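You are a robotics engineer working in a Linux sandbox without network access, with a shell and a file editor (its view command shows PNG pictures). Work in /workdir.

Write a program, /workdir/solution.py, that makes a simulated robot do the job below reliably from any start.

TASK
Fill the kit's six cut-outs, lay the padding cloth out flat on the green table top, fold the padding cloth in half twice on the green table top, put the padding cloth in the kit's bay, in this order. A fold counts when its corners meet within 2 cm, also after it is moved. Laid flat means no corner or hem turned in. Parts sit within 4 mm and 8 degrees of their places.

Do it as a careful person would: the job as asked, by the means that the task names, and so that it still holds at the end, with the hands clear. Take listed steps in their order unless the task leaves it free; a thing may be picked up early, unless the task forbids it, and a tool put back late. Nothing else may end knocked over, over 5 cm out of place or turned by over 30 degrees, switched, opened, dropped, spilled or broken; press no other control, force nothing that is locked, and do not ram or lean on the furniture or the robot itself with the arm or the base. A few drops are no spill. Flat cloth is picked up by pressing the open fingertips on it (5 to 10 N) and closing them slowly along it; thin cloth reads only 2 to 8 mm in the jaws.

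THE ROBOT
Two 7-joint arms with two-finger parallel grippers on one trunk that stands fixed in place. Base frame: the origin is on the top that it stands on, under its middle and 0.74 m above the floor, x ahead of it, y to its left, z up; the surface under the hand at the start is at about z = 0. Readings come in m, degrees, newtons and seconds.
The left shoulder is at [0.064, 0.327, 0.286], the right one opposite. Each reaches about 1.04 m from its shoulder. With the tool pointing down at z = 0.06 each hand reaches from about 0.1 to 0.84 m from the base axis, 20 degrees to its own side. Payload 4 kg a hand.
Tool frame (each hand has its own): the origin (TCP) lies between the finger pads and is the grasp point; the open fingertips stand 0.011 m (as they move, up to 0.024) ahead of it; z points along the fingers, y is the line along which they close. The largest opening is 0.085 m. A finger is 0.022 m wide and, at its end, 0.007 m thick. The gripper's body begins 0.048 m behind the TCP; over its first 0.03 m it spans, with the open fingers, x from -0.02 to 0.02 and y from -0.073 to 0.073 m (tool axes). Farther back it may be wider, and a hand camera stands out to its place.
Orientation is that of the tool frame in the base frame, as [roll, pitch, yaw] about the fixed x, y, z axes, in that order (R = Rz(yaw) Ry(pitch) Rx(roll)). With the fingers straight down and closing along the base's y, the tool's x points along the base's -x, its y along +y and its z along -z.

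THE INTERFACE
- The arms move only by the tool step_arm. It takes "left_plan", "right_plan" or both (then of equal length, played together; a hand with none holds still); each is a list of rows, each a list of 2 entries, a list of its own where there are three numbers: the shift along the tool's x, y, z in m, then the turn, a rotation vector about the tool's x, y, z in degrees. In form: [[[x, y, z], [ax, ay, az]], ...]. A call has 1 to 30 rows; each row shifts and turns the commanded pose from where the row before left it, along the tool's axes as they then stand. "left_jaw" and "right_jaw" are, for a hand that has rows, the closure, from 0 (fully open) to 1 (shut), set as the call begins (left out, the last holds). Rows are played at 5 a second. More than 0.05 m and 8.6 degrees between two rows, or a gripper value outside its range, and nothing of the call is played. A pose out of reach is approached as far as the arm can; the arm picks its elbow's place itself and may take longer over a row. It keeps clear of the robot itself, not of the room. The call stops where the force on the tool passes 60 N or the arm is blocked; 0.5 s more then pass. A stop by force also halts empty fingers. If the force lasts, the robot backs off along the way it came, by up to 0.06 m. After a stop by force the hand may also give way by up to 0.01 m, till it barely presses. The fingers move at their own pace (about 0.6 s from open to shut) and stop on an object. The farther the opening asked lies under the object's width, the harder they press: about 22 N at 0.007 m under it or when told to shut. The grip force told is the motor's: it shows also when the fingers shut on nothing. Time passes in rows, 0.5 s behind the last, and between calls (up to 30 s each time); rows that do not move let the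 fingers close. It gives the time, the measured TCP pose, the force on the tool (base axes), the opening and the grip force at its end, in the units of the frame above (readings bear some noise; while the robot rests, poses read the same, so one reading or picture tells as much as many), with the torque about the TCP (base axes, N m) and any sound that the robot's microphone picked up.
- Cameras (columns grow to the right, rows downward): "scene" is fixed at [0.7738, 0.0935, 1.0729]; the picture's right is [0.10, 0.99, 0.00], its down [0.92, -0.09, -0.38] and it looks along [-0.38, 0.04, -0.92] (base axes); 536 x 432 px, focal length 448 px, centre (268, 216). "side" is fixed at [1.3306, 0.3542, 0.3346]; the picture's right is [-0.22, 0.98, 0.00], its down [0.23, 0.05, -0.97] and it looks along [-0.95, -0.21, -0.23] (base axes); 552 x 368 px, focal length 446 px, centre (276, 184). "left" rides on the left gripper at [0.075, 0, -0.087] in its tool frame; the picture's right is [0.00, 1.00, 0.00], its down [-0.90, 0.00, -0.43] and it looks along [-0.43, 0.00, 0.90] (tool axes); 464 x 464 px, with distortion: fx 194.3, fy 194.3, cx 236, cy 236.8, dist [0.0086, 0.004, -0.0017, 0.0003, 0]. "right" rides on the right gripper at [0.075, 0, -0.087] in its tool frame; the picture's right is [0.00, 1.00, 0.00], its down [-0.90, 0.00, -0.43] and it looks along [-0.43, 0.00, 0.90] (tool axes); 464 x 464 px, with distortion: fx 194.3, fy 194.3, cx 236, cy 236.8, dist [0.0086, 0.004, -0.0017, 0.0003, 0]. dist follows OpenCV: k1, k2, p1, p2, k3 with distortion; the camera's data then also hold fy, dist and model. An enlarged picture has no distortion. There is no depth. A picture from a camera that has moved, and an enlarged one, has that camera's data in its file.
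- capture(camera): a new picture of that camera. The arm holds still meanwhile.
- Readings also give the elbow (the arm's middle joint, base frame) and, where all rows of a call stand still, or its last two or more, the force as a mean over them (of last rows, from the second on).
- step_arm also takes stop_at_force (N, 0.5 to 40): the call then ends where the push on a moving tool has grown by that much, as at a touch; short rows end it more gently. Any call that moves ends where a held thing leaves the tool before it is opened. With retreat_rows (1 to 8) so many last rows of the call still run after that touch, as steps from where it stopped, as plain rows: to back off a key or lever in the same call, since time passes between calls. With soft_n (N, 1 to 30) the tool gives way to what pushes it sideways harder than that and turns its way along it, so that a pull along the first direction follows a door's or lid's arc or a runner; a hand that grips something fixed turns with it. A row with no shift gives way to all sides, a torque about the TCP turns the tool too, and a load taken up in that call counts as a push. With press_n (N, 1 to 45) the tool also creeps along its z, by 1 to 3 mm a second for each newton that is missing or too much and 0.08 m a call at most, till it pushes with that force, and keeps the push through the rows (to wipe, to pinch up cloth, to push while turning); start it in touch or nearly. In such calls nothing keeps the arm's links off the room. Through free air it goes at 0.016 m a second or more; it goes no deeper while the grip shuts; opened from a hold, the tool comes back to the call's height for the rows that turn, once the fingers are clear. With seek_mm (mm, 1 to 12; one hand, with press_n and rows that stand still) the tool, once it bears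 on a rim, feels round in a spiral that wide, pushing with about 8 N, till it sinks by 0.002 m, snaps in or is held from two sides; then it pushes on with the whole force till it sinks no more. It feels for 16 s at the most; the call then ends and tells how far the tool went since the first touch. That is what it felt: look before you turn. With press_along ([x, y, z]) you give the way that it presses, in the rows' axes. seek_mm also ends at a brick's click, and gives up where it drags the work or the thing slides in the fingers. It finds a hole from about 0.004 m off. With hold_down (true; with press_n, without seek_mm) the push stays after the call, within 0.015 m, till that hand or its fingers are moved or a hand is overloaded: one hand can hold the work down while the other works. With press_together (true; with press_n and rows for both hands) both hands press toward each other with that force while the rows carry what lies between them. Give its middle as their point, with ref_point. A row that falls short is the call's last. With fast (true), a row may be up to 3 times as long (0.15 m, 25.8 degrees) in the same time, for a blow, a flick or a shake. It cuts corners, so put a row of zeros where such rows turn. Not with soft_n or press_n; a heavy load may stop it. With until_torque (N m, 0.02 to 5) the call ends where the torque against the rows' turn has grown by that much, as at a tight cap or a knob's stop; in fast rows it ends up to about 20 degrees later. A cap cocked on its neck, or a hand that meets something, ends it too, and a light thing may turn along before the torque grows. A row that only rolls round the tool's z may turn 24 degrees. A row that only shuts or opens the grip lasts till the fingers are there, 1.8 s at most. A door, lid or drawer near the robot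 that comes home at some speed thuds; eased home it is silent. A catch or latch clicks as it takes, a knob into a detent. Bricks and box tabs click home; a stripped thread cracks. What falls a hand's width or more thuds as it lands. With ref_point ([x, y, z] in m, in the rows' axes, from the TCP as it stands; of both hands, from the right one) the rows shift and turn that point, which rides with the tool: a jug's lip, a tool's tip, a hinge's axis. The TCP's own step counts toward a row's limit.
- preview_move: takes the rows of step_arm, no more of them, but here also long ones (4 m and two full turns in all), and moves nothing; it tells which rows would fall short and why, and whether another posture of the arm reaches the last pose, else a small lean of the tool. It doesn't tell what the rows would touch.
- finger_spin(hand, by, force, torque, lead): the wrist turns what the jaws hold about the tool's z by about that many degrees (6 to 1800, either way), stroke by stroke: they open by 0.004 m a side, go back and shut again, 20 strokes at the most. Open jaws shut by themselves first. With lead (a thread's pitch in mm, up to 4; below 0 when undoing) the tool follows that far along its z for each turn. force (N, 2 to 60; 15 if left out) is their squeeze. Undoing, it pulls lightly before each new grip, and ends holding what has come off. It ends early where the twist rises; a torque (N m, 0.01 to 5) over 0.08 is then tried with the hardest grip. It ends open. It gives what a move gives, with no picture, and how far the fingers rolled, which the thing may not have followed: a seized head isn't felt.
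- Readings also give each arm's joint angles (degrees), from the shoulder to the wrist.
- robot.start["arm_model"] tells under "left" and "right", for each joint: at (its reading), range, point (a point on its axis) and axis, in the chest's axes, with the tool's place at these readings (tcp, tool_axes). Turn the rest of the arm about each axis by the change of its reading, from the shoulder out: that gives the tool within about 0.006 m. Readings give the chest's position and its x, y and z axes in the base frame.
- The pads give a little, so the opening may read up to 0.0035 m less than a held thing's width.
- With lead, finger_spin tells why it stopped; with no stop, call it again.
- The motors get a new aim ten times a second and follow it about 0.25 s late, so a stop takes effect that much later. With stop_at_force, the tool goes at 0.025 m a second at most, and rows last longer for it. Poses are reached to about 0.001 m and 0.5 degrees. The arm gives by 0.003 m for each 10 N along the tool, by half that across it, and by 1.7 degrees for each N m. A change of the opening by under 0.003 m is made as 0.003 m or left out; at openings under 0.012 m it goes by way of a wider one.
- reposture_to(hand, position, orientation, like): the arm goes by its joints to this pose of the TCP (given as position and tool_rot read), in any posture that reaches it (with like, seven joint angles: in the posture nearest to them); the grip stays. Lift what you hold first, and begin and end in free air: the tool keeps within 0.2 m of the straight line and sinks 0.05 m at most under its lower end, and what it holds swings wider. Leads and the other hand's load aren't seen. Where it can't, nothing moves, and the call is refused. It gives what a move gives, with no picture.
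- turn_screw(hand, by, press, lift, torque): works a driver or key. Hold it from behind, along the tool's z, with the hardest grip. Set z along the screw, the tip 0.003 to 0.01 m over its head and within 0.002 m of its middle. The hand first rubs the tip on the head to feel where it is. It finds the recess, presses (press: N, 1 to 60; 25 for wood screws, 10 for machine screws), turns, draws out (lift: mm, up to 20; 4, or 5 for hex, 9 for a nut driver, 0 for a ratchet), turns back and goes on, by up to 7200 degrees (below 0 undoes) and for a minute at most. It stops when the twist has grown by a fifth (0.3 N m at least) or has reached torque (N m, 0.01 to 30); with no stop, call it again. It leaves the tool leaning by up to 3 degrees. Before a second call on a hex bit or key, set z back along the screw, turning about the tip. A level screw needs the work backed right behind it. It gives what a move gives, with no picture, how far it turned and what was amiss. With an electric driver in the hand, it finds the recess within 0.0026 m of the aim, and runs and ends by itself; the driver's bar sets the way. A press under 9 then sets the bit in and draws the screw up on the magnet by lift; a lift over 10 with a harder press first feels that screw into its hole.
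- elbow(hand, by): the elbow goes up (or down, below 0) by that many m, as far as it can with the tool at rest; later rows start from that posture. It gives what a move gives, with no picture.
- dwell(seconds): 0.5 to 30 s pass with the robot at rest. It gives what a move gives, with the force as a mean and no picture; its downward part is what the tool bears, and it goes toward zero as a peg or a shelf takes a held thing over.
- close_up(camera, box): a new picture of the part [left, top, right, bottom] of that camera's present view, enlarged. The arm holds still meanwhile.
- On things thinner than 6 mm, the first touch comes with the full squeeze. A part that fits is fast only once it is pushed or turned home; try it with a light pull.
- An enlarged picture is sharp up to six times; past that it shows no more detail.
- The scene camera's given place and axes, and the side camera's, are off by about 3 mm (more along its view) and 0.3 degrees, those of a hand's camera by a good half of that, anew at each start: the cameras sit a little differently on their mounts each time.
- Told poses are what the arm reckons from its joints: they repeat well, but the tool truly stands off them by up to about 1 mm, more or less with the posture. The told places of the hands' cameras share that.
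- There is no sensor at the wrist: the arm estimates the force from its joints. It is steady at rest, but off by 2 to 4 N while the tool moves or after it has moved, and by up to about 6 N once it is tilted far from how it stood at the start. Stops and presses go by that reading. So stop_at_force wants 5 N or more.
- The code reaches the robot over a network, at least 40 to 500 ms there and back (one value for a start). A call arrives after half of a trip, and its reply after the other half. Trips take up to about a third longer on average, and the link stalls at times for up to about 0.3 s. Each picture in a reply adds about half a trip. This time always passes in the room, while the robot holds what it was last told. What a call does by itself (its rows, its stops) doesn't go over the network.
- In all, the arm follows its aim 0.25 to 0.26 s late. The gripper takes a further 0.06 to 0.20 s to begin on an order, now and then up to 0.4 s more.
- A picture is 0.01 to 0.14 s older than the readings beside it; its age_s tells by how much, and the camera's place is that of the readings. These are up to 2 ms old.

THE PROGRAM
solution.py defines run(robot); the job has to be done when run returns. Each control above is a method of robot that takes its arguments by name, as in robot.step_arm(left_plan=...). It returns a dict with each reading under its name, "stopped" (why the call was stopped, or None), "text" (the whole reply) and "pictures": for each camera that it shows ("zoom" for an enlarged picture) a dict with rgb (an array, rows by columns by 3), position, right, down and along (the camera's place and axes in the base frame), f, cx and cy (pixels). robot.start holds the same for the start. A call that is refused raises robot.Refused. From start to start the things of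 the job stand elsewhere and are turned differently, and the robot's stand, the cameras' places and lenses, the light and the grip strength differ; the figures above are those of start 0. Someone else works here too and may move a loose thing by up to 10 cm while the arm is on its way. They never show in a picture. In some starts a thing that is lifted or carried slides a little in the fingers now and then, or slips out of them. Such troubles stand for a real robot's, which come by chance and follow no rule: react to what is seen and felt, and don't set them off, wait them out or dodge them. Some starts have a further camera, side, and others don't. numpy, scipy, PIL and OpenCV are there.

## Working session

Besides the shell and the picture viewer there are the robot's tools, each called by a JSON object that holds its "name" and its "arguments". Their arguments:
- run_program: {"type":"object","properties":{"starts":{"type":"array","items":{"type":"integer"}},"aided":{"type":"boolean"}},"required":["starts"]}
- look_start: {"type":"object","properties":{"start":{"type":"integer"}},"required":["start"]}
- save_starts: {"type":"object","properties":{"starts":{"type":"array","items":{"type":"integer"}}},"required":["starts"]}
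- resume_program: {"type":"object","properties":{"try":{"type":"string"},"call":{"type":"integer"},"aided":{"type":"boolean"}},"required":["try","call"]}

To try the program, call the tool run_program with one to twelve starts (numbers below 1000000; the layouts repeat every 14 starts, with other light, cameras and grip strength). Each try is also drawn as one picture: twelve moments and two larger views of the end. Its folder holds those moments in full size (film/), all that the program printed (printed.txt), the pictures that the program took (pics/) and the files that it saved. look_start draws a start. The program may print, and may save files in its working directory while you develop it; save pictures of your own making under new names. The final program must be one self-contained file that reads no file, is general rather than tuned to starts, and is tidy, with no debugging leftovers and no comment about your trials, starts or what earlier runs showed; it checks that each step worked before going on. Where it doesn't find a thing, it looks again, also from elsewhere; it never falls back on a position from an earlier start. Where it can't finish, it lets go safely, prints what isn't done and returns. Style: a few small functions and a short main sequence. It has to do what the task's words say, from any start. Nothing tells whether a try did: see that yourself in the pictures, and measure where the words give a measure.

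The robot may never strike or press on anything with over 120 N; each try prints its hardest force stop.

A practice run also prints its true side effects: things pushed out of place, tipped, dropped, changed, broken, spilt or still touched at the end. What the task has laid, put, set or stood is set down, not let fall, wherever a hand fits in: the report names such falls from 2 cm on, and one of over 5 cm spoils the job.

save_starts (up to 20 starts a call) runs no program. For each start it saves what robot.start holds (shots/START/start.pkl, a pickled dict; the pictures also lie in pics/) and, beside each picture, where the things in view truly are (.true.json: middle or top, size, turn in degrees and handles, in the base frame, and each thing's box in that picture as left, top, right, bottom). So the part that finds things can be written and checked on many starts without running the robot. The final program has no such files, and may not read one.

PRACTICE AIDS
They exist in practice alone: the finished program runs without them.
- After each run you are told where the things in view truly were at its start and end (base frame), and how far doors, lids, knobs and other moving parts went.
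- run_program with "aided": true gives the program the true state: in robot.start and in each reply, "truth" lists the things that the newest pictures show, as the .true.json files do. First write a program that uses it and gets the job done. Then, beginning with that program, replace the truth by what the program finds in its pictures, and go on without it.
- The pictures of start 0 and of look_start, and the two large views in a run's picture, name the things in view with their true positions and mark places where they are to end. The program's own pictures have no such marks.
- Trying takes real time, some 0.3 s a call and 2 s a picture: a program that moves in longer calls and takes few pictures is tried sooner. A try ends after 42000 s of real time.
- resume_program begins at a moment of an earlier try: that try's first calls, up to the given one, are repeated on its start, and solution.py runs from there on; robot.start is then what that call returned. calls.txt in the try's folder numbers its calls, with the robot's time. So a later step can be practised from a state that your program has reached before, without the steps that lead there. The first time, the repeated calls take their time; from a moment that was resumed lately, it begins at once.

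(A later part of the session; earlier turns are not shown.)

```bash
cd /workdir; sed -n 421,800p solution.py
```

```text
GUARD = Kind(
    name="guard", colour="red", drawing=[(angle_shape(0.04, 0.005), 1)], likeness=0.66,
    edges=edge_samples(angle_shape(0.04, 0.005)), top=0.035, foot=0.0, width=0.005, grip_z=0.0375,
    grasps=[Place(xy, yaw + flip) for out in (0.005, 0.017) for flip in (0, 180)
            for xy, yaw in (((-0.0175, out), 90), ((out, -0.0175), 0))],
    hole=angle_shape(0.042, 0.007), slot=0.0752)
KINDS = (COIL, BUCKLE, GUARD)
ROWS = (-0.1405, -0.0718)
TRAY, BAY = box(-0.115, 0.115, -0.185, 0.185), box(-0.108, 0.108, -0.027, 0.179)
FOAM_TOP, HOLE_FLOOR, BAY_FLOOR, CARRY_Z = 0.024, 0.016, 0.004, 0.096
VIEWS = (Pose((0.52, 0.14), 0.33, 180), Pose((0.42, 0.02), 0.3, 90), Pose((0.53, 0.42), 0.35, 215),
         Pose((0.5, 0.2), 0.3, 270), Pose((0.38, -0.12), 0.3, 150), Pose((0.68, 0.3), 0.3, 150))


def views(rig):
    """Yields pictures of the table from one viewpoint after another."""
    for view in VIEWS:
        pose = rig.pose("left")
        outside = shoulder("left") - max(reach("left", pose.xy), 0.4) * unit(easy_yaw("left", pose.xy))
        rig.go("left", Pose(pose.xy, max(pose.z, 0.13)), Pose(outside, max(pose.z, 0.16)), view, gap=0.0)
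        if rig.balance("left"):
            yield rig.picture("left")


def find_tray(rig):
    """The tray's place, from its blue bay and the grey foam beside that, which the round cut-outs tell from other grey."""
    drawing = [(TRAY, 1), (BAY, -1)] + [(kind.hole + (kind.slot, row), 0) for kind in KINDS for row in ROWS]
    for picture in views(rig):
        plan = Plan(picture, (0.45, 0.3), 0.6, 0.003, FOAM_TOP)
        grey, options = plan.mask("grey"), []
        for yaws in np.arange(0, 360, 3).reshape(4, -1):
            score, *place = next(plan.matches(1.0 * grey - plan.mask("blue"), drawing, yaws))
            cut = np.any([length(plan.xy - slot_place(Place(*place), COIL, row).xy) < 0.022 for row in ROWS], 0)
            options.append((score - grey[cut].mean() / 2, Place(*place)))
        score, tray = max(options, key=lambda option: option[0])
        if score > 0.62:
            return tray
    raise Failed("the kit's tray was not found")


def clearance(tray, xy):
    """How far outside the tray a place is; below zero inside it."""
    return max(abs(turned(xy - tray.xy, -tray.yaw)) - TRAY.max(0))


def ground(tray, xy):
    """The height of what a loose part would stand on at a place."""
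    if clearance(tray, xy) > 0:
        return 0.0
    return FOAM_TOP if turned(xy - tray.xy, -tray.yaw)[1] < -0.028 else BAY_FLOOR


def slot_place(tray, kind, row):
    return Place(tray.xy + turned((kind.slot, row), tray.yaw), tray.yaw)


def part_matches(plan, kind, step):
    feature = np.clip(plan.light, -1.5, 0.7) if kind is BUCKLE else plan.mask(kind.colour)
    return plan.matches(feature, kind.drawing, [0] if kind is COIL else range(0, 360, step))


def spot_parts(picture, kind, tray):
    """Yields the score and rough place of whatever looks like a loose part of a kind."""
    plan = Plan(picture, (0.4, 0.15), 0.5, 0.002, kind.top * 0.8)
    table = plan.mask("green") | plan.mask("yellow")
    foreign = np.any([plan.mask(each) for each in ("orange", "red", "yellow") if each != kind.colour], 0)
    for score, xy, _ in itertools.islice(part_matches(plan, kind, 15), 25):
        distance = length(plan.xy - xy)
        core, ring = distance < 0.02, abs(distance - 0.048) < 0.012
        if score < 0.35 or table[core].mean() > 0.8 or kind is BUCKLE and foreign[core].mean() > 0.12:
            continue
        if xy[0] < 0.04 or length(xy) < 0.1:
            continue
        if clearance(tray, xy) < 0:
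            yield score - (0.5 if ground(tray, xy) == FOAM_TOP or kind is BUCKLE else 0), xy
        elif table[ring].mean() > 0.5:
            yield score, xy


def loose_parts(rig, kind, tray, stray):
    """Yields places to try for a loose part, each with its picture; doubtful ones come last."""
    doubtful = []
    for picture in views(rig):
        if stray is not None:
            yield stray, picture
            stray = None
        for score, xy in spot_parts(picture, kind, tray):
            if score > 0.55:
                yield xy, picture
            else:
                doubtful.append((score, xy, picture))
    for _, xy, picture in sorted(doubtful, key=lambda spot: -spot[0])[:10]:
        yield xy, picture


def free_spot(picture, near):
    """A bare place on the table that both hands get to."""
    plan = Plan(picture, (0.4, 0.1), 0.4, 0.004)
    bare = cv2.morphologyEx(plan.mask("green").astype(np.uint8), cv2.MORPH_CLOSE, plan.disc(0.004))
    room = cv2.distanceTransform(bare, cv2.DIST_L2, 5) * plan.cell
    room *= (abs(reach("left", plan.xy) - 0.48) < 0.13) & (abs(reach("right", plan.xy) - 0.5) < 0.17)
    if room.max() < 0.045:
        raise Failed("there is no bare place on the table to set a part down")
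    merit = np.minimum(room, 0.1) - 0.05 * length(plan.xy - near)
    return plan.xy.reshape(-1, 2)[merit.argmax()]


def measure_part(picture, kind, guess, radius, base):
    """The exact place of an upright part near a guess, or None."""
    matches = part_matches(Plan(picture, guess, radius, 0.001, base + kind.top), kind, 4)
    score, xy, yaw = max(itertools.islice(matches, 3), key=lambda match: match[0] - 4 * length(match[1] - guess))
    xy, yaw, share = fit_edges(picture, kind.edges, xy, yaw, base + kind.top, base + kind.foot, 0.35)
    if kind is BUCKLE:  # the black gap beside the cam tells its two ends apart
        across = np.linspace((-0.009, -0.0145), (0.009, -0.0145), 9)
        ends = picture.colours(raised(xy + turned([across, -across], yaw), base + kind.top))
        yaw += 180 * (ends[0].mean() > ends[1].mean())
    alike = score > kind.likeness or score > 0.45 and share > 0.85  # a close neighbour spoils the score, not the edges
    return Place(xy, yaw) if alike and share > 0.55 and score + share > 1.15 else None


def lying_guard(picture, guess, base):
    """Where a toppled guard lies, the way of its length, and whether it stands on both legs like a tent; or None."""
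    plan = Plan(picture, guess, 0.1, 0.001, base)
    blobs = [blob for blob in plan.blobs(plan.mask("red") | plan.mask("pink"), 0.002) if blob.sum() > 600]
    if not blobs:
        return None
    red = min(blobs, key=lambda blob: length(plan.xy[blob] - guess).min())
    centre, eye, fits = plan.xy[red].mean(0), picture.position - (0, 0, base), []

    def shadow(xy, yaw, tent):
        covered = False
        for leg in box(0, 0.04, 0, 0.005), box(0, 0.005, 0, 0.04):
            section = turned(leg, -135) + (0, 0.0318) if tent else leg - (0.0025, 0)
            points = np.array([(x, y, z) for x in (-0.0175, 0.0175) for y, z in section])
            flat = eye[:2] + (xy + turned(points[:, :2], yaw) - eye[:2]) * eye[2] / (eye[2] - points[:, 2:])
            covered |= plan.within(cv2.convexHull(np.float32(flat))[:, 0])
        return covered

    for tent, yaw in itertools.product((False, True), range(0, 360, 4)):
        xy = 2 * centre - plan.xy[shadow(centre, yaw, tent)].mean(0)
        xy += centre - plan.xy[shadow(xy, yaw, tent)].mean(0)
        covered = shadow(xy, yaw, tent)
        fits.append(((covered & red).sum() / (covered | red).sum(), Place(xy, yaw), tent))
    overlap, place, tent = max(fits, key=lambda fit: fit[0])
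    return (place, tent) if overlap > 0.8 else None


def measure_hole(picture, kind, guess, radius):
    """An empty cut-out's exact place, or None."""
    plan = Plan(picture, guess.xy, radius, 0.001, FOAM_TOP)
    score, xy, yaw = next(plan.matches(plan.light, [(kind.hole, -1)], guess.yaw + np.arange(-6, 7, 2)))
    xy, yaw, share = fit_edges(picture, edge_samples(kind.hole), xy, yaw, FOAM_TOP, FOAM_TOP, 0.1)
    return Place(xy, guess.yaw if kind is COIL else yaw) if score > 0.6 and share > 0.5 else None


# ---------------------------------------------------------------- filling the cut-outs

CARRY_STEP = 0.018


def opening(kind):
    return kind.width + 0.02


def holds(rig, hand, kind):
    return abs(rig.gap(hand) - kind.width) < 0.0035


def choose_grasp(rig, hand, picture, kind, part, base, slot):
    """The grasp with most room for fingers and wrist, and the hand's pose and opening for it."""
    plan = Plan(picture, part.xy, 0.06, 0.001, base + 0.012)
    own = plan.grown(plan.within(part.xy + turned(kind.drawing[0][0], part.yaw)), 0.008)
    slopes = np.gradient(np.dstack([plan.light, plan.red, plan.blue]), axis=(0, 1))
    clutter = plan.grown(length(np.dstack(slopes)) > 0.14, 0.002) & ~own & ~plan.mask("green" if base < HOLE_FLOOR else "grey")
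    cloth = cv2.morphologyEx(plan.mask("yellow").astype(np.uint8), cv2.MORPH_OPEN, plan.disc(0.002)) > 0
    yaws, options = range(0, 180, 15) if kind is COIL else [part.yaw], []
    for yaw, grasp, gap in itertools.product(yaws, kind.grasps, (opening(kind), kind.width + 0.009)):
        xy = part.xy + turned(grasp.xy, yaw)
        pose = Pose(xy, base + kind.grip_z, fitting_yaw(hand, xy, yaw + grasp.yaw))
        swept = plan.within(xy + turned(box(-0.014, 0.014, -gap / 2 - 0.009, gap / 2 + 0.009), pose.yaw))
        cost = clutter[swept].sum() / 12 + cloth[swept].sum() / 2 + strain(hand, xy, pose.yaw)
        cost += abs(pose.yaw - rig.pose(hand).yaw) / 150 + 150 * length(np.array(grasp.xy)) - 80 * gap
        cost += strain(hand, slot.xy, fitting_yaw(hand, slot.xy, slot.yaw + grasp.yaw)) if hand == "left" else 0
        options.append((cost, grasp, pose, gap))
    options.sort(key=lambda option: option[0])
    near_body = min(reach(each, part.xy) for each in SIDE) < 0.24 or length(part.xy) < 0.22
    for _, grasp, pose, gap in options[:16]:
        if not near_body or rig.can({hand: [pose._replace(z=CARRY_Z), pose]}):
            return grasp, pose, gap
    raise Failed(f"a {kind.name} lies where the hand cannot get at it")


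def study(rig, hand, kind, xy, base, slot):
    """Looks at an upright part until the hand has measured it from the yaw at which it will take it."""
    radius, easy = 0.08, easy_yaw(hand, xy)
    yaw = np.clip(fitting_yaw(hand, xy, rig.pose(hand).yaw), easy - 60, easy + 60)
    for _ in range(5):
        picture = rig.look(hand, raised(xy, base + kind.top), yaw, radius)
        part = measure_part(picture, kind, xy, radius, base)
        if part is None:
            return None
        grasp, pose, gap = choose_grasp(rig, hand, picture, kind, part, base, slot)
        if radius < 0.08 and length(part.xy - xy) < 0.005 and (abs(pose.yaw - yaw) < 16 or hand == "right"):
            break
        xy, yaw, radius = part.xy, pose.yaw if hand == "left" else yaw, 0.058
    return part, grasp, pose, gap


def take(rig, hand, kind, part, pose, gap, base):
    """Takes a part up; gives how far along the fingers' width it sits off the TCP, or None."""
    rig.go(hand, pose._replace(z=rig.pose(hand).z), pose._replace(z=base + kind.top + 0.038), gap=gap)
    again = measure_part(rig.picture(hand, raised(part.xy, base + kind.top), 0.06), kind, part.xy, 0.06, base)
    if again and length(again.xy - part.xy) > 0.008:
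        return None
    if rig.go(hand, pose, step=0.005, stop_at_force=8):
        along = (pose.xy - rig.pose(hand).xy) @ unit(pose.yaw)
        rig.grip([hand], 0)
        if holds(rig, hand, kind) and rig.rise([hand], CARRY_Z + base):
            return along
    rig.grip([hand], gap)
    rig.rise([hand], CARRY_Z + base)
    return None


def set_down(rig, hand, kind, xy):
    """Stands the held part on a bare place of the table."""
    yaw = np.clip(rig.pose(hand).yaw, easy_yaw(hand, xy) - 120, easy_yaw(hand, xy) + 120)
    rig.travel(hand, Pose(xy, rig.pose(hand).z, yaw), Pose(xy, kind.grip_z + 0.02), step=CARRY_STEP)
    if holds(rig, hand, kind):
        rig.go(hand, Pose(xy, kind.grip_z - 0.002), step=0.004, stop_at_force=6)
    rig.grip([hand], opening(kind))
    rig.rise([hand], CARRY_Z)


def note_fall(rig, hand, kind, grasp):
    """Notes where a guard left a hand, and the ways its top would point if it fell on one leg or on both."""
    if kind is GUARD:
        hollow = rig.pose(hand).yaw - grasp.yaw + 45
        rig.falls.append((rig.pose(hand).xy, (hollow + 115 * np.sign(grasp.xy[1] - grasp.xy[0]), hollow)))


def tip_over(rig, hand, xy, base, spare):
    """Puts a toppled guard on a bare place, a turn nearer to standing on its foot; tells whether there was such a guard."""
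    yaw = easy_yaw(hand, xy)
    picture = rig.look(hand, raised(xy, base), yaw, 0.1, above=0.115, shift=-0.03 * unit(yaw))
    found = lying_guard(picture, xy, base)
    if not found:
        return False
    (xy, axis), tent = found
    top = wrap(axis, next((ways[tent] for place, ways in rig.falls[::-1] if length(place - xy) < 0.15), yaw + 180), 180)
    yaw, width = fitting_yaw(hand, xy, top + 180), 0.035 if tent else GUARD.width
    awkward = not tent and abs(yaw - easy_yaw(hand, xy)) > 120
    if tent or awkward:
        yaw = fitting_yaw(hand, xy, axis + 90 * tent, 180)
    pose = Pose(xy - (0.002 if tent else 0.009) * unit(yaw), base + 0.034, yaw, -20 * unit(yaw))
    if not rig.can({hand: [pose._replace(z=base + CARRY_Z), pose]}):
        pose = pose._replace(tilt=None)
    rig.go(hand, pose._replace(z=base + CARRY_Z), pose._replace(z=pose.z + 0.035), gap=width + 0.02)
    rig.go(hand, pose, step=0.005, stop_at_force=8)
    rig.grip([hand], 0)
    if abs(rig.gap(hand) - width) < 0.0035:
        yaw = easy_yaw(hand, spare) + 90 * SIDE[hand]
        low = Pose(spare, 0.05, yaw, (-20 if awkward else 65) * unit(yaw))
        rig.go(hand, pose._replace(z=base + CARRY_Z), step=CARRY_STEP)
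        if rig.gap(hand) > 0.002:
            rig.travel(hand, Pose(spare, CARRY_Z, yaw), low._replace(z=0.08), low, step=CARRY_STEP)
        if rig.gap(hand) > 0.002:
            rig.go(hand, low._replace(z=0.02), step=0.003, stop_at_force=7)
    rig.grip([hand], width + 0.02)
    top, pose = top + rig.pose(hand).yaw - pose.yaw, rig.pose(hand)
    rig.falls.append((pose.xy, (top, top)))
    rig.go(hand, pose._replace(xy=pose.xy + pose.tilt / 1500, z=pose.z + 0.015), pose._replace(z=0.13), Pose(pose.xy, 0.15))
    return True


def calibrate(rig, tray):
    """Sees one cut-out from two opposite yaws: half the difference is the left camera's own error."""
    slot = slot_place(tray, COIL, ROWS[0])
    yaws = easy_yaw("left", slot.xy) + np.array([-90, 90])
    holes = [measure_hole(rig.look("left", raised(slot.xy, FOAM_TOP), yaw, 0.058), COIL, slot, 0.058)
             for yaw in yaws]
    if all(holes):
        rig.bias["left"] += turned(holes[0].xy - holes[1].xy, -yaws[0]) / 2


def fetch(rig, tray, kind, slot, filled, stray):
    """Tries to get a loose part into the left hand; gives a bare place and, if the hand has the part, its grasp and offset."""
    for xy, picture in loose_parts(rig, kind, tray, stray):
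        if any(length(xy - place.xy) < 0.025 for place in filled):
            continue
        spare, base = free_spot(picture, xy), HOLE_FLOOR if length(xy - slot.xy) < 0.025 else ground(tray, xy)
        hand = "left" if reach("left", xy) > 0.275 else "right"
        if hand == "right":
            rig.park("left", np.clip(easy_yaw("left", xy) - 125, 20, 55))
            rig.go("right", Pose(spare, 0.3, 200), gap=0.0)
            rig.balance("right")
        found = study(rig, hand, kind, xy, base, slot)
        if not found:
            found = kind is GUARD and tip_over(rig, hand, xy, base, spare)
        elif any(length(found[0].xy - place.xy) < 0.01 for place in filled):
            found = None
        else:
            part, grasp, pose, gap = found
            along = take(rig, hand, kind, part, pose, gap, base)
            if along is not None and hand == "left" and base < HOLE_FLOOR:
                return spare, (grasp, along)
            if along is not None:
                set_down(rig, hand, kind, spare)
            note_fall(rig, hand, kind, grasp)
        if hand == "right":
            rig.park(hand)
        if found:
            return spare, None
    raise Failed(f"no loose {kind.name} was found")


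def insert(rig, kind, grasp, along, slot):
    """Touches the held part down at and round a cut-out until it sinks below the rim; gives the cut-out's place if it did."""
    yaw = fitting_yaw("left", slot.xy, slot.yaw + grasp.yaw)
    hole = measure_hole(rig.look("left", raised(slot.xy, FOAM_TOP), yaw, 0.058, step=CARRY_STEP), kind, slot, 0.058)
    if not hole or not holds(rig, "left", kind):
        return None
    yaw = fitting_yaw("left", hole.xy, hole.yaw + grasp.yaw)
    seat = Pose(hole.xy + turned(grasp.xy, hole.yaw) - along * unit(yaw), HOLE_FLOOR + kind.grip_z, yaw)
    clear, rim, sunk = seat.z + 0.018, seat.z + FOAM_TOP - HOLE_FLOOR, False
    rig.go("left", seat._replace(z=CARRY_Z), seat._replace(z=clear), step=CARRY_STEP)
    rings = [*0.0013 * unit(np.arange(0, 360, 60)).T, *0.0025 * unit(np.arange(20, 380, 45)).T]
    for offset in [(0, 0), (0, 0.004), (0, 0), *rings, (0, 0)]:
        if sunk or not holds(rig, "left", kind):
            break
        spot = seat._replace(xy=seat.xy + turned(offset, yaw))
        rig.go("left", rig.pose("left")._replace(z=clear), spot._replace(z=clear))
        rig.go("left", spot._replace(z=seat.z - 0.003), step=0.0013, stop_at_force=6)
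        sunk, rim = rig.pose("left").z < rim - 0.0055 and holds(rig, "left", kind), max(rim, rig.pose("left").z)
    if sunk:
        rig.grip(["left"], kind.width + 0.012)
    rig.rise(["left"], CARRY_Z + 0.01)
    return hole if sunk else None


def seated(rig, kind, hole):
    """Whether a part is seen upright in a cut-out."""
    picture = rig.look("left", raised(hole.xy, HOLE_FLOOR + kind.top), rig.pose("left").yaw, 0.055)
    part = measure_part(picture, kind, hole.xy, 0.055, HOLE_FLOOR)
    return part and length(part.xy - hole.xy) < 0.0038


def fill(rig, tray, kind, index):
    """Puts a loose part into the first or the second cut-out for its kind; gives the tray's place."""
    stray = None
    for _ in range(18):
        *filled, slot = [slot_place(tray, kind, row) for row in ROWS[:index + 1]]
        (spare, held), stray = fetch(rig, tray, kind, slot, filled, stray), None
        if not held:
            continue
        hole = holds(rig, "left", kind) and insert(rig, kind, *held, slot)
        if holds(rig, "left", kind):
            set_down(rig, "left", kind, spare)
        else:
            stray = rig.pose("left").xy
            note_fall(rig, "left", kind, held[0])
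            if hole and seated(rig, kind, hole):
                return tray
        tray = find_tray(rig)
    raise Failed(f"a {kind.name} could not be seated")


# ---------------------------------------------------------------- seeing the cloth

CLOTH, SPACING = 0.314, 0.002
Corner = namedtuple("Corner", "tip behind ahead angle index")
Work = namedtuple("Work", "xy yaw edge tray")


def trace(picture, centre, half):
    """The largest patch of cloth in a picture, as evenly spaced points counter-clockwise round it."""
    plan = Plan(picture, centre, half, 0.001 if half < 0.35 else 0.002, 0.002)
    cloth = cv2.morphologyEx(plan.mask("yellow").astype(np.uint8), cv2.MORPH_OPEN, plan.disc(0.002))
    for blob in plan.blobs(cloth, 0.006)[:5]:
        border = plan.grown(blob, 0.012) & ~blob
```

```bash
cd /workdir; sed -n 801,1150p solution.py
```

```text
        if blob.sum() * plan.cell ** 2 < 0.003 or (plan.mask("green") | plan.mask("blue"))[border].mean() < 0.25:
            continue
        column, row = max(cv2.findContours(blob.astype(np.uint8), 0, 1)[0], key=len)[::-1, 0].T
        ring = plan.xy[row, column]
        ring = np.mean([np.roll(ring, shift, 0) for shift in (-1, 0, 1)], 0)
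        run = np.r_[0, np.cumsum(length(np.diff(ring, axis=0)))]
        return np.array([np.interp(np.arange(0, run[-1], SPACING), run, each) for each in ring.T]).T
    return None


def area(outline):
    return cross(outline, np.roll(outline, -1, 0)).sum() / 2


def middle(outline):
    return np.array(cv2.minEnclosingCircle(outline.astype(np.float32) * 1000)[0]) / 1000


def fit_line(points):
    """A point on the line through some points, and its direction from the first to the last."""
    dx, dy, x, y = cv2.fitLine(np.float32(points) * 1000, cv2.DIST_HUBER, 0, 0.01, 0.001).ravel()
    way = np.array([dx, dy], float)
    return np.array([x, y], float) / 1000, way * np.sign(way @ (points[-1] - points[0]))


def meet(first, second):
    return first[0] + first[1] * cross(second[0] - first[0], second[1]) / cross(first[1], second[1])


def corners(outline):
    """The outline's pointed places, each with the directions of the edges that leave it."""
    behind, ahead = np.roll(outline, 12, 0) - outline, np.roll(outline, -12, 0) - outline
    angles = (heading(behind.T) - heading(ahead.T)) % 360
    found = []
    for index in np.flatnonzero(angles < 135):
        if angles[index] == np.roll(angles, 8 - index)[:17].min():
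            lines = [fit_line(outline[(index + way * np.arange(4, 21)) % len(outline)]) for way in (-1, 1)]
            angle = (heading(lines[0][1]) - heading(lines[1][1])) % 360
            if 20 < angle < 140:
                tip = meet(*lines) if length(meet(*lines) - outline[index]) < 0.008 else outline[index]
                found.append(Corner(tip, lines[0][1], lines[1][1], angle, index))
    return found


def inward(corner):
    return unit(heading(corner.behind + corner.ahead))


def frame(outline):
    """The four corners, counter-clockwise, where the outline's four main sides would meet."""
    points = cv2.boxPoints(cv2.minAreaRect(np.float32(outline) * 1000)).astype(float) / 1000
    for _ in range(2):
        marks = np.sort([length(outline - point).argmin() for point in points])
        sides = np.split(np.roll(outline, -marks[0], 0), marks[1:] - marks[0])
        if min(map(len, sides)) < 10:
            break
        lines = [fit_line(side) for side in sides]
        points = np.array([meet(lines[i - 1], lines[i]) for i in range(4)])
    return points


def sides(points):
    return length(np.roll(points, -1, 0) - points)


def facing_first(points, way):
    """The four corners rolled round so that the first two are those of the side that faces a way."""
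    leading = max(range(4), key=lambda i: unit(heading(points[(i + 1) % 4] - points[i]) - 90) @ unit(way))
    return np.roll(points, -leading, 0)


def extent(outline, way):
    """The corners of the shape that the cloth would fill, the first two facing a way, and its own ends near them."""
    square = facing_first(frame(outline), way)
    return square, outline[np.argmax(outline @ (square - square.mean(0)).T, 0)]


def curls(outline, square, ends):
    """How far each corner is curled; one that is turned in both falls short of its place and is blunt."""
    seen = [turned(outline - end, -heading(tip - square.mean(0))).T for tip, end in zip(square, ends)]
    blunt = np.array([np.ptp(across[along > -0.008]) / 2 - 0.008 for along, across in seen])
    return np.maximum(length(square - ends), 0.72 * (length(square - ends) + blunt))


def view_cloth(rig, hand, near, radius, turn=0, shift=0):
    """The cloth's outline as a hand's camera sees it from above a place."""
    yaw = easy_yaw(hand, near) + turn
    picture = rig.look(hand, raised(near, 0), yaw, radius, above=1.45 * radius, shift=shift - 0.1 * radius * unit(yaw))
    outline = trace(picture, near, radius + 0.02)
    return outline


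def overhead(rig, near, radius):
    """The place nearest to a wanted one that the left camera can look down on, and the outline seen from there."""
    back = unit(easy_yaw("left", near))
    over = np.maximum(shoulder("left") - np.clip(reach("left", near), 0.25, 0.62) * back, (0.2, -1))
    cramped = max(0.39 - reach("left", over), 0)
    return over, view_cloth(rig, "left", over, radius, 90 * (cramped > 0), -0.85 * cramped * back)


def survey(rig, near, radius=0.27):
    """Clears the view and gives the cloth's outline, looking for it elsewhere if need be."""
    rig.grip(SIDE, 0)  # cloth that is stretched over open fingertips comes off here, above the table
    rig.park_both()
    elsewhere = (trace(picture, (0.35, 0.1), 0.6) for picture in views(rig))
    for _ in range(8):
        over, outline = overhead(rig, near, radius)
        if outline is None:
            outline = next((each for each in elsewhere if each is not None), None)
            if outline is None:
                break
        elif length(outline - over).max() < radius - 0.02 or radius > 0.25 and length(middle(outline) - near) < 0.015:
            return outline
        near, radius = middle(outline), 0.27
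    raise Failed("the cloth was not found")


def work_place(rig, tray):
    """Where the open cloth has most room, the way along which it is laid there, and the table's edge nearby."""
    way = wrap(tray.yaw, 10, 90)
    wanted, free = 0.355 * unit(way / 3.5), False
    for turn in (-45, 45):
        picture = rig.look("left", raised(wanted, 0), easy_yaw("left", wanted) + turn, 0.6, above=0.38)
        plan = Plan(picture, wanted, 0.4, 0.004)
        free |= plan.mask("green") | plan.mask("yellow")
    taken = ~plan.blobs(free, 0.03)[0]
    square = plan.within(wanted + turned(box(-CLOTH, CLOTH, -CLOTH, CLOTH) / 2, way))
    room = cv2.distanceTransform(1 - cv2.dilate(np.uint8(taken), np.uint8(square)), cv2.DIST_L2, 5) * plan.cell
    merit = np.minimum(room, 0.045) - 0.4 * length(plan.xy - wanted)
    xy = plan.xy.reshape(-1, 2)[merit.argmax()]
    out, along = np.moveaxis(turned(plan.xy - xy, 90 - tray.yaw), -1, 0)
    rim = np.median([out[~taken & (abs(along - lane) < 0.004)].max() for lane in np.linspace(-0.15, 0.1, 7)])
    return Work(xy, way, Place(xy + turned((rim, -0.045), tray.yaw - 90), tray.yaw + 90), tray)


# ---------------------------------------------------------------- handling the cloth

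PINCH, TOUCH_Z, LAID_Z, HOVER_Z, PRESS_GAP = 0.044, 0.027, 0.032, 0.11, 0.014

# Hanging cloth meets the table while the hands glide from the height top to the height bottom,
# on a run so long that its lower edge trails out and is not tucked under.
Glide = namedtuple("Glide", "top bottom run")


def stance(rig, grips, turn=0, goal=None):
    """Poses for some (place, closing direction) pairs, easy on the wrists there and after a turn."""
    options = []
    for flips in itertools.product((90, -90), repeat=len(grips)):
        poses = {hand: Pose(xy, TOUCH_Z, fitting_yaw(hand, xy, closing + flip))
                 for (hand, (xy, closing)), flip in zip(grips.items(), flips)}
        cost = sum(strain(hand, xy, yaw) + strain(hand, xy if goal is None else goal, yaw + turn)
                   for hand, (xy, _, yaw, _) in poses.items())
        if len(poses) == 2:
            cameras = [xy - CAMERA[0] * unit(yaw) for xy, _, yaw, _ in poses.values()]
            cost += np.interp(length(cameras[0] - cameras[1]), (0.08, 0.11, 0.25), (500, 2, 0))
        options.append((cost, poses))
    return min(options, key=lambda option: option[0])[1]


def share_out(*grips):
    """Gives two (place, closing direction) pairs to the hands that are nearest to them."""
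    return min(({"left": left, "right": right} for left, right in (grips, grips[::-1])),
               key=lambda option: sum(reach(hand, grip[0]) ** 2 for hand, grip in option.items()))


def come_down(rig, poses, gap):
    """Brings the fingertips just over the table, the nearer hand first; tells whether all hands got there."""
    centre = np.mean([pose.xy for pose in poses.values()], 0)
    order = sorted(poses, key=lambda hand: poses[hand].xy[0])
    for hand in order[1:]:
        rig.park(hand)
    for hand, pose in zip(order, map(poses.get, order)):
        aside = (len(poses) - 1) * max(0.11 - length(pose.xy - centre), 0) * unit(heading(pose.xy - centre))
        rig.rise([hand], HOVER_Z)
        rig.travel(hand, Pose(pose.xy + aside, (rig.pose(hand).z + HOVER_Z) / 2, pose.yaw), gap=gap)
    return (rig.move({hand: [pose._replace(z=HOVER_Z), pose._replace(z=pose.z + 0.035)] for hand, pose in poses.items()})
            and rig.move({hand: [pose] for hand, pose in poses.items()}, step=0.015))


def holding(rig, hands):
    return all(0.0004 < rig.gap(hand) < 0.016 for hand in hands)


def gather(rig, hands, width, steps, force, pinned=0):
    """Presses the open fingertips on the cloth and closes them slowly along it; the one that lies the way pinned stays put."""
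    rig.grip(hands, width, rows=5, press_n=force)
    starts = {hand: rig.pose(hand).xy for hand in hands}
    for gap in np.linspace(width, 0.005, steps + 1)[1:]:
        rig.move({hand: [rig.pose(hand)._replace(xy=xy + (width - gap) / 2 * pinned)] for hand, xy in starts.items()},
                 settle=1, gap=gap, press_n=force)
    rig.move({hand: [rig.pose(hand)._replace(z=rig.pose(hand).z + 0.0022)] for hand in hands})
    rig.grip(hands, 0, rows=2)
    rig.laden.update(hands)


def pinch(rig, poses, width=PINCH, steps=3, pinned=0):
    """Takes hold of lying cloth, trying again with a hand that gets none; tells whether all hands have it."""
    if not come_down(rig, poses, width):
        return False
    empty = list(poses)
    for force in (8, 10):
        gather(rig, empty, width, steps, force, pinned)
        empty = [hand for hand in poses if not holding(rig, [hand])]
        if not empty:
            return True
        rig.rise(empty, TOUCH_Z + 0.012)
        rig.move({hand: [poses[hand]] for hand in empty}, step=0.003, gap=width)
    return False


def apart(rig, span, z):
    """The moves that bring the two hands to a span and a height."""
    line, centre = (rig.pose("left").xy + sign * rig.pose("right").xy for sign in (-1, 1))
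    return {hand: [Pose((centre + side * span * unit(heading(line))) / 2, z)] for hand, side in SIDE.items()}


def hand_span(rig):
    return length(rig.pose("left").xy - rig.pose("right").xy)


def let_go(rig, work):
    """Lowers whatever cloth the hands hold to the table, opens them and takes them clear of it and each other."""
    hands = sorted(rig.laden)
    height = max((rig.pose(hand).z for hand in hands), default=0)
    if height > 0.07:
        if len(hands) == 1:
            rig.park(OTHER[hands[0]], 40)
        for z in min(height, 0.33), 0.05:
            carry(rig, hands, [(work.xy, z, 0)], step=0.02)
    if hands:
        rig.grip(hands, 0.03)
    rig.rise(SIDE, HOVER_Z, step=0.02)
    if hand_span(rig) < 0.22:
        rig.move(apart(rig, 0.24, HOVER_Z + 0.02))


def carry(rig, hands, stops, **options):
    """Moves hands as one through some (place, height, turn) stops; tells whether they got there with the cloth."""
    held = {hand: rig.pose(hand) for hand in hands}
    centre = np.mean([pose.xy for pose in held.values()], 0)
    paths = {hand: [Pose(xy + turned(pose.xy - centre, turn), z, pose.yaw + turn) for xy, z, turn in stops]
             for hand, pose in held.items()}
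    rig.move(paths, **options)
    return holding(rig, hands) and all(length(rig.pose(hand).xy - paths[hand][-1].xy) < 0.04 for hand in hands)


def hang(rig, goal, high, turn):
    """Lifts the cloth with both hands till it hangs, and turns it on its way to a place."""
    centre, z = (rig.pose("left").xy + rig.pose("right").xy) / 2, rig.pose("left").z
    early = min(0.3, 0.25 * high / length(goal - centre))
    stops = [(centre + (goal - centre) * early * share, max(high * share, z), 0) for share in (0.5, 1)]
    stops += [(centre + (goal - centre) * (early + (1 - early) * share), high, turn * share) for share in (0.25, 0.5, 0.75, 1)]
    done = carry(rig, SIDE, stops, step=0.01 + high / 18, settle=4)
    return done


def lay(rig, turn, end, glide):
    """Hangs the held cloth, turns it, and draws it down flat up to a place."""
    way = unit(end.yaw)
    low = end.xy - 0.95 * (glide.bottom - LAID_Z) * way
    draw = [(low - glide.run * way, glide.top, 0), (low, glide.bottom, 0), (end.xy - 0.01 * way, LAID_Z + 0.012, 0), (end.xy, LAID_Z, 0)]
    done = hang(rig, draw[0][0], glide.top + 0.02, turn) and carry(rig, SIDE, draw, step=0.03, settle=1)
    return done


# ---------------------------------------------------------------- laying the cloth out flat

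OPEN, CURL = 0.84, 0.0125


def tip_pose(hand, corner, over=False):
    """The pose that pinches a corner; drawn out from there, the cloth turns over or it doesn't."""
    xy = corner.tip + 0.03 * inward(corner)
    return Pose(xy, TOUCH_Z, fitting_yaw(hand, xy, heading(inward(corner)) + 180 * (not over)))


def take_up(rig, work, outline, misses, across):
    """Pinches a point that sticks out of the cloth, along its length or across it; gives the hand that has it, or None."""
    options = []
    for corner, hand, over in itertools.product(corners(outline), SIDE, (True, False)):
        pose = tip_pose(hand, corner, over)
        room = min(length(pose.xy), *(reach(each, pose.xy) for each in SIDE), 0.12 + clearance(work.tray, pose.xy))
        cost = abs(corner.angle - 85) / 40 + (10 if across else -25) * length(corner.tip - outline.mean(0))
        cost += 30 * max(0.17 - room, 0)
        cost += 3 * abs(reach(hand, pose.xy) - 0.45) + strain(hand, pose.xy, pose.yaw) / 2 - 2 * over
        cost += 3 * sum(length(pose.xy - miss) < 0.03 for miss in misses)
        if 0.24 < reach(hand, pose.xy) < 0.72:
            options.append((cost, hand, pose))
    if not options:
        raise Failed("the cloth lies where no hand gets at it")
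    _, hand, pose = min(options, key=lambda option: option[0])
    rig.park(OTHER[hand], 40)
    if pinch(rig, {hand: pose}):
        return hand
    misses.append(pose.xy)
    return None


def draw_out(rig, work, hand):
    """Hangs the cloth from one hand and draws it along the table; gives the corner that trails, if one does."""
    lane, yaw = np.array([0, SIDE[hand]]), 180 - 90 * SIDE[hand]
    centre = work.xy * (0.96, 0.6)
    rig.go(hand, Pose(rig.pose(hand).xy, 0.14), step=0.025)
    if not holding(rig, [hand]):
        return None
    rig.travel(hand, Pose(centre, 0.42, yaw), Pose(centre - 0.265 * lane, 0.44, yaw), step=0.035, settle=5)
    if holding(rig, [hand]):
        course = (-0.26, 0.415), (0.005, 0.29), (0.245, 0.06), (0.26, 0.045)
        rig.go(hand, *[Pose(centre + along * lane, z) for along, z in course], step=0.03)
    if not holding(rig, [hand]):
        return None
    outline = view_cloth(rig, OTHER[hand], centre - 0.05 * lane, 0.2, SIDE[hand] * 45)
    found = {length(corner.tip - rig.pose(hand).xy): corner for corner in ([] if outline is None else corners(outline))}
    return found[max(found)] if max(found, default=0) > 0.18 else None


def tauten(rig, longest):
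    """Lifts the cloth between the hands and draws it straight, with a little slack; tells whether both still have it."""
    rig.move(apart(rig, min(hand_span(rig) - 0.02, longest), 0.1), step=0.02, settle=1)
    if holding(rig, SIDE) and hand_span(rig) < longest - 0.01 and not rig.move(apart(rig, longest, 0.1), step=0.004, stop_at_force=7):
        rig.move(apart(rig, hand_span(rig) - 0.008, 0.1))
    return holding(rig, SIDE)


def unfurl(rig, work, hand):
    """Lays the cloth that a hand holds down hanging from a corner and a far hem, which leaves a whole hem free."""
    for enough in (0.35, 0.32, 0.29):
        corner = hand and draw_out(rig, work, hand)
        if not corner:
            rig.rise(SIDE, 0.2, step=0.025)
            return
        other, held = OTHER[hand], rig.pose(hand).xy
        if length(corner.tip - held) > enough:
            xy = corner.tip + 0.062 * min(corner.behind, corner.ahead, key=lambda way: way[0])
            xy += 0.02 * unit(heading(held - xy))
            if pinch(rig, stance(rig, {other: (xy, heading(held - xy) + 90)})) and tauten(rig, 0.33):
                line = rig.pose("left").xy - rig.pose("right").xy
                lay(rig, wrap(90 - heading(line)), Place(np.array([work.xy[0] - 0.08, 0.02]), 180), Glide(0.3, 0.26, 0.08))
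            return
        let_go(rig, work)
        rig.park(hand, 40)
        hand = other if pinch(rig, {other: tip_pose(other, corner)}) else None


def free_hem(outline, facing):
    """How unlike a whole hem the likeliest edge is, and its two corners; one that faces a way is preferred."""
    options = []
    for first, second in itertools.permutations(corners(outline), 2):
        chord = second.tip - first.tip
        between = np.roll(outline, -first.index, 0)[:(second.index - first.index) % len(outline)]
```

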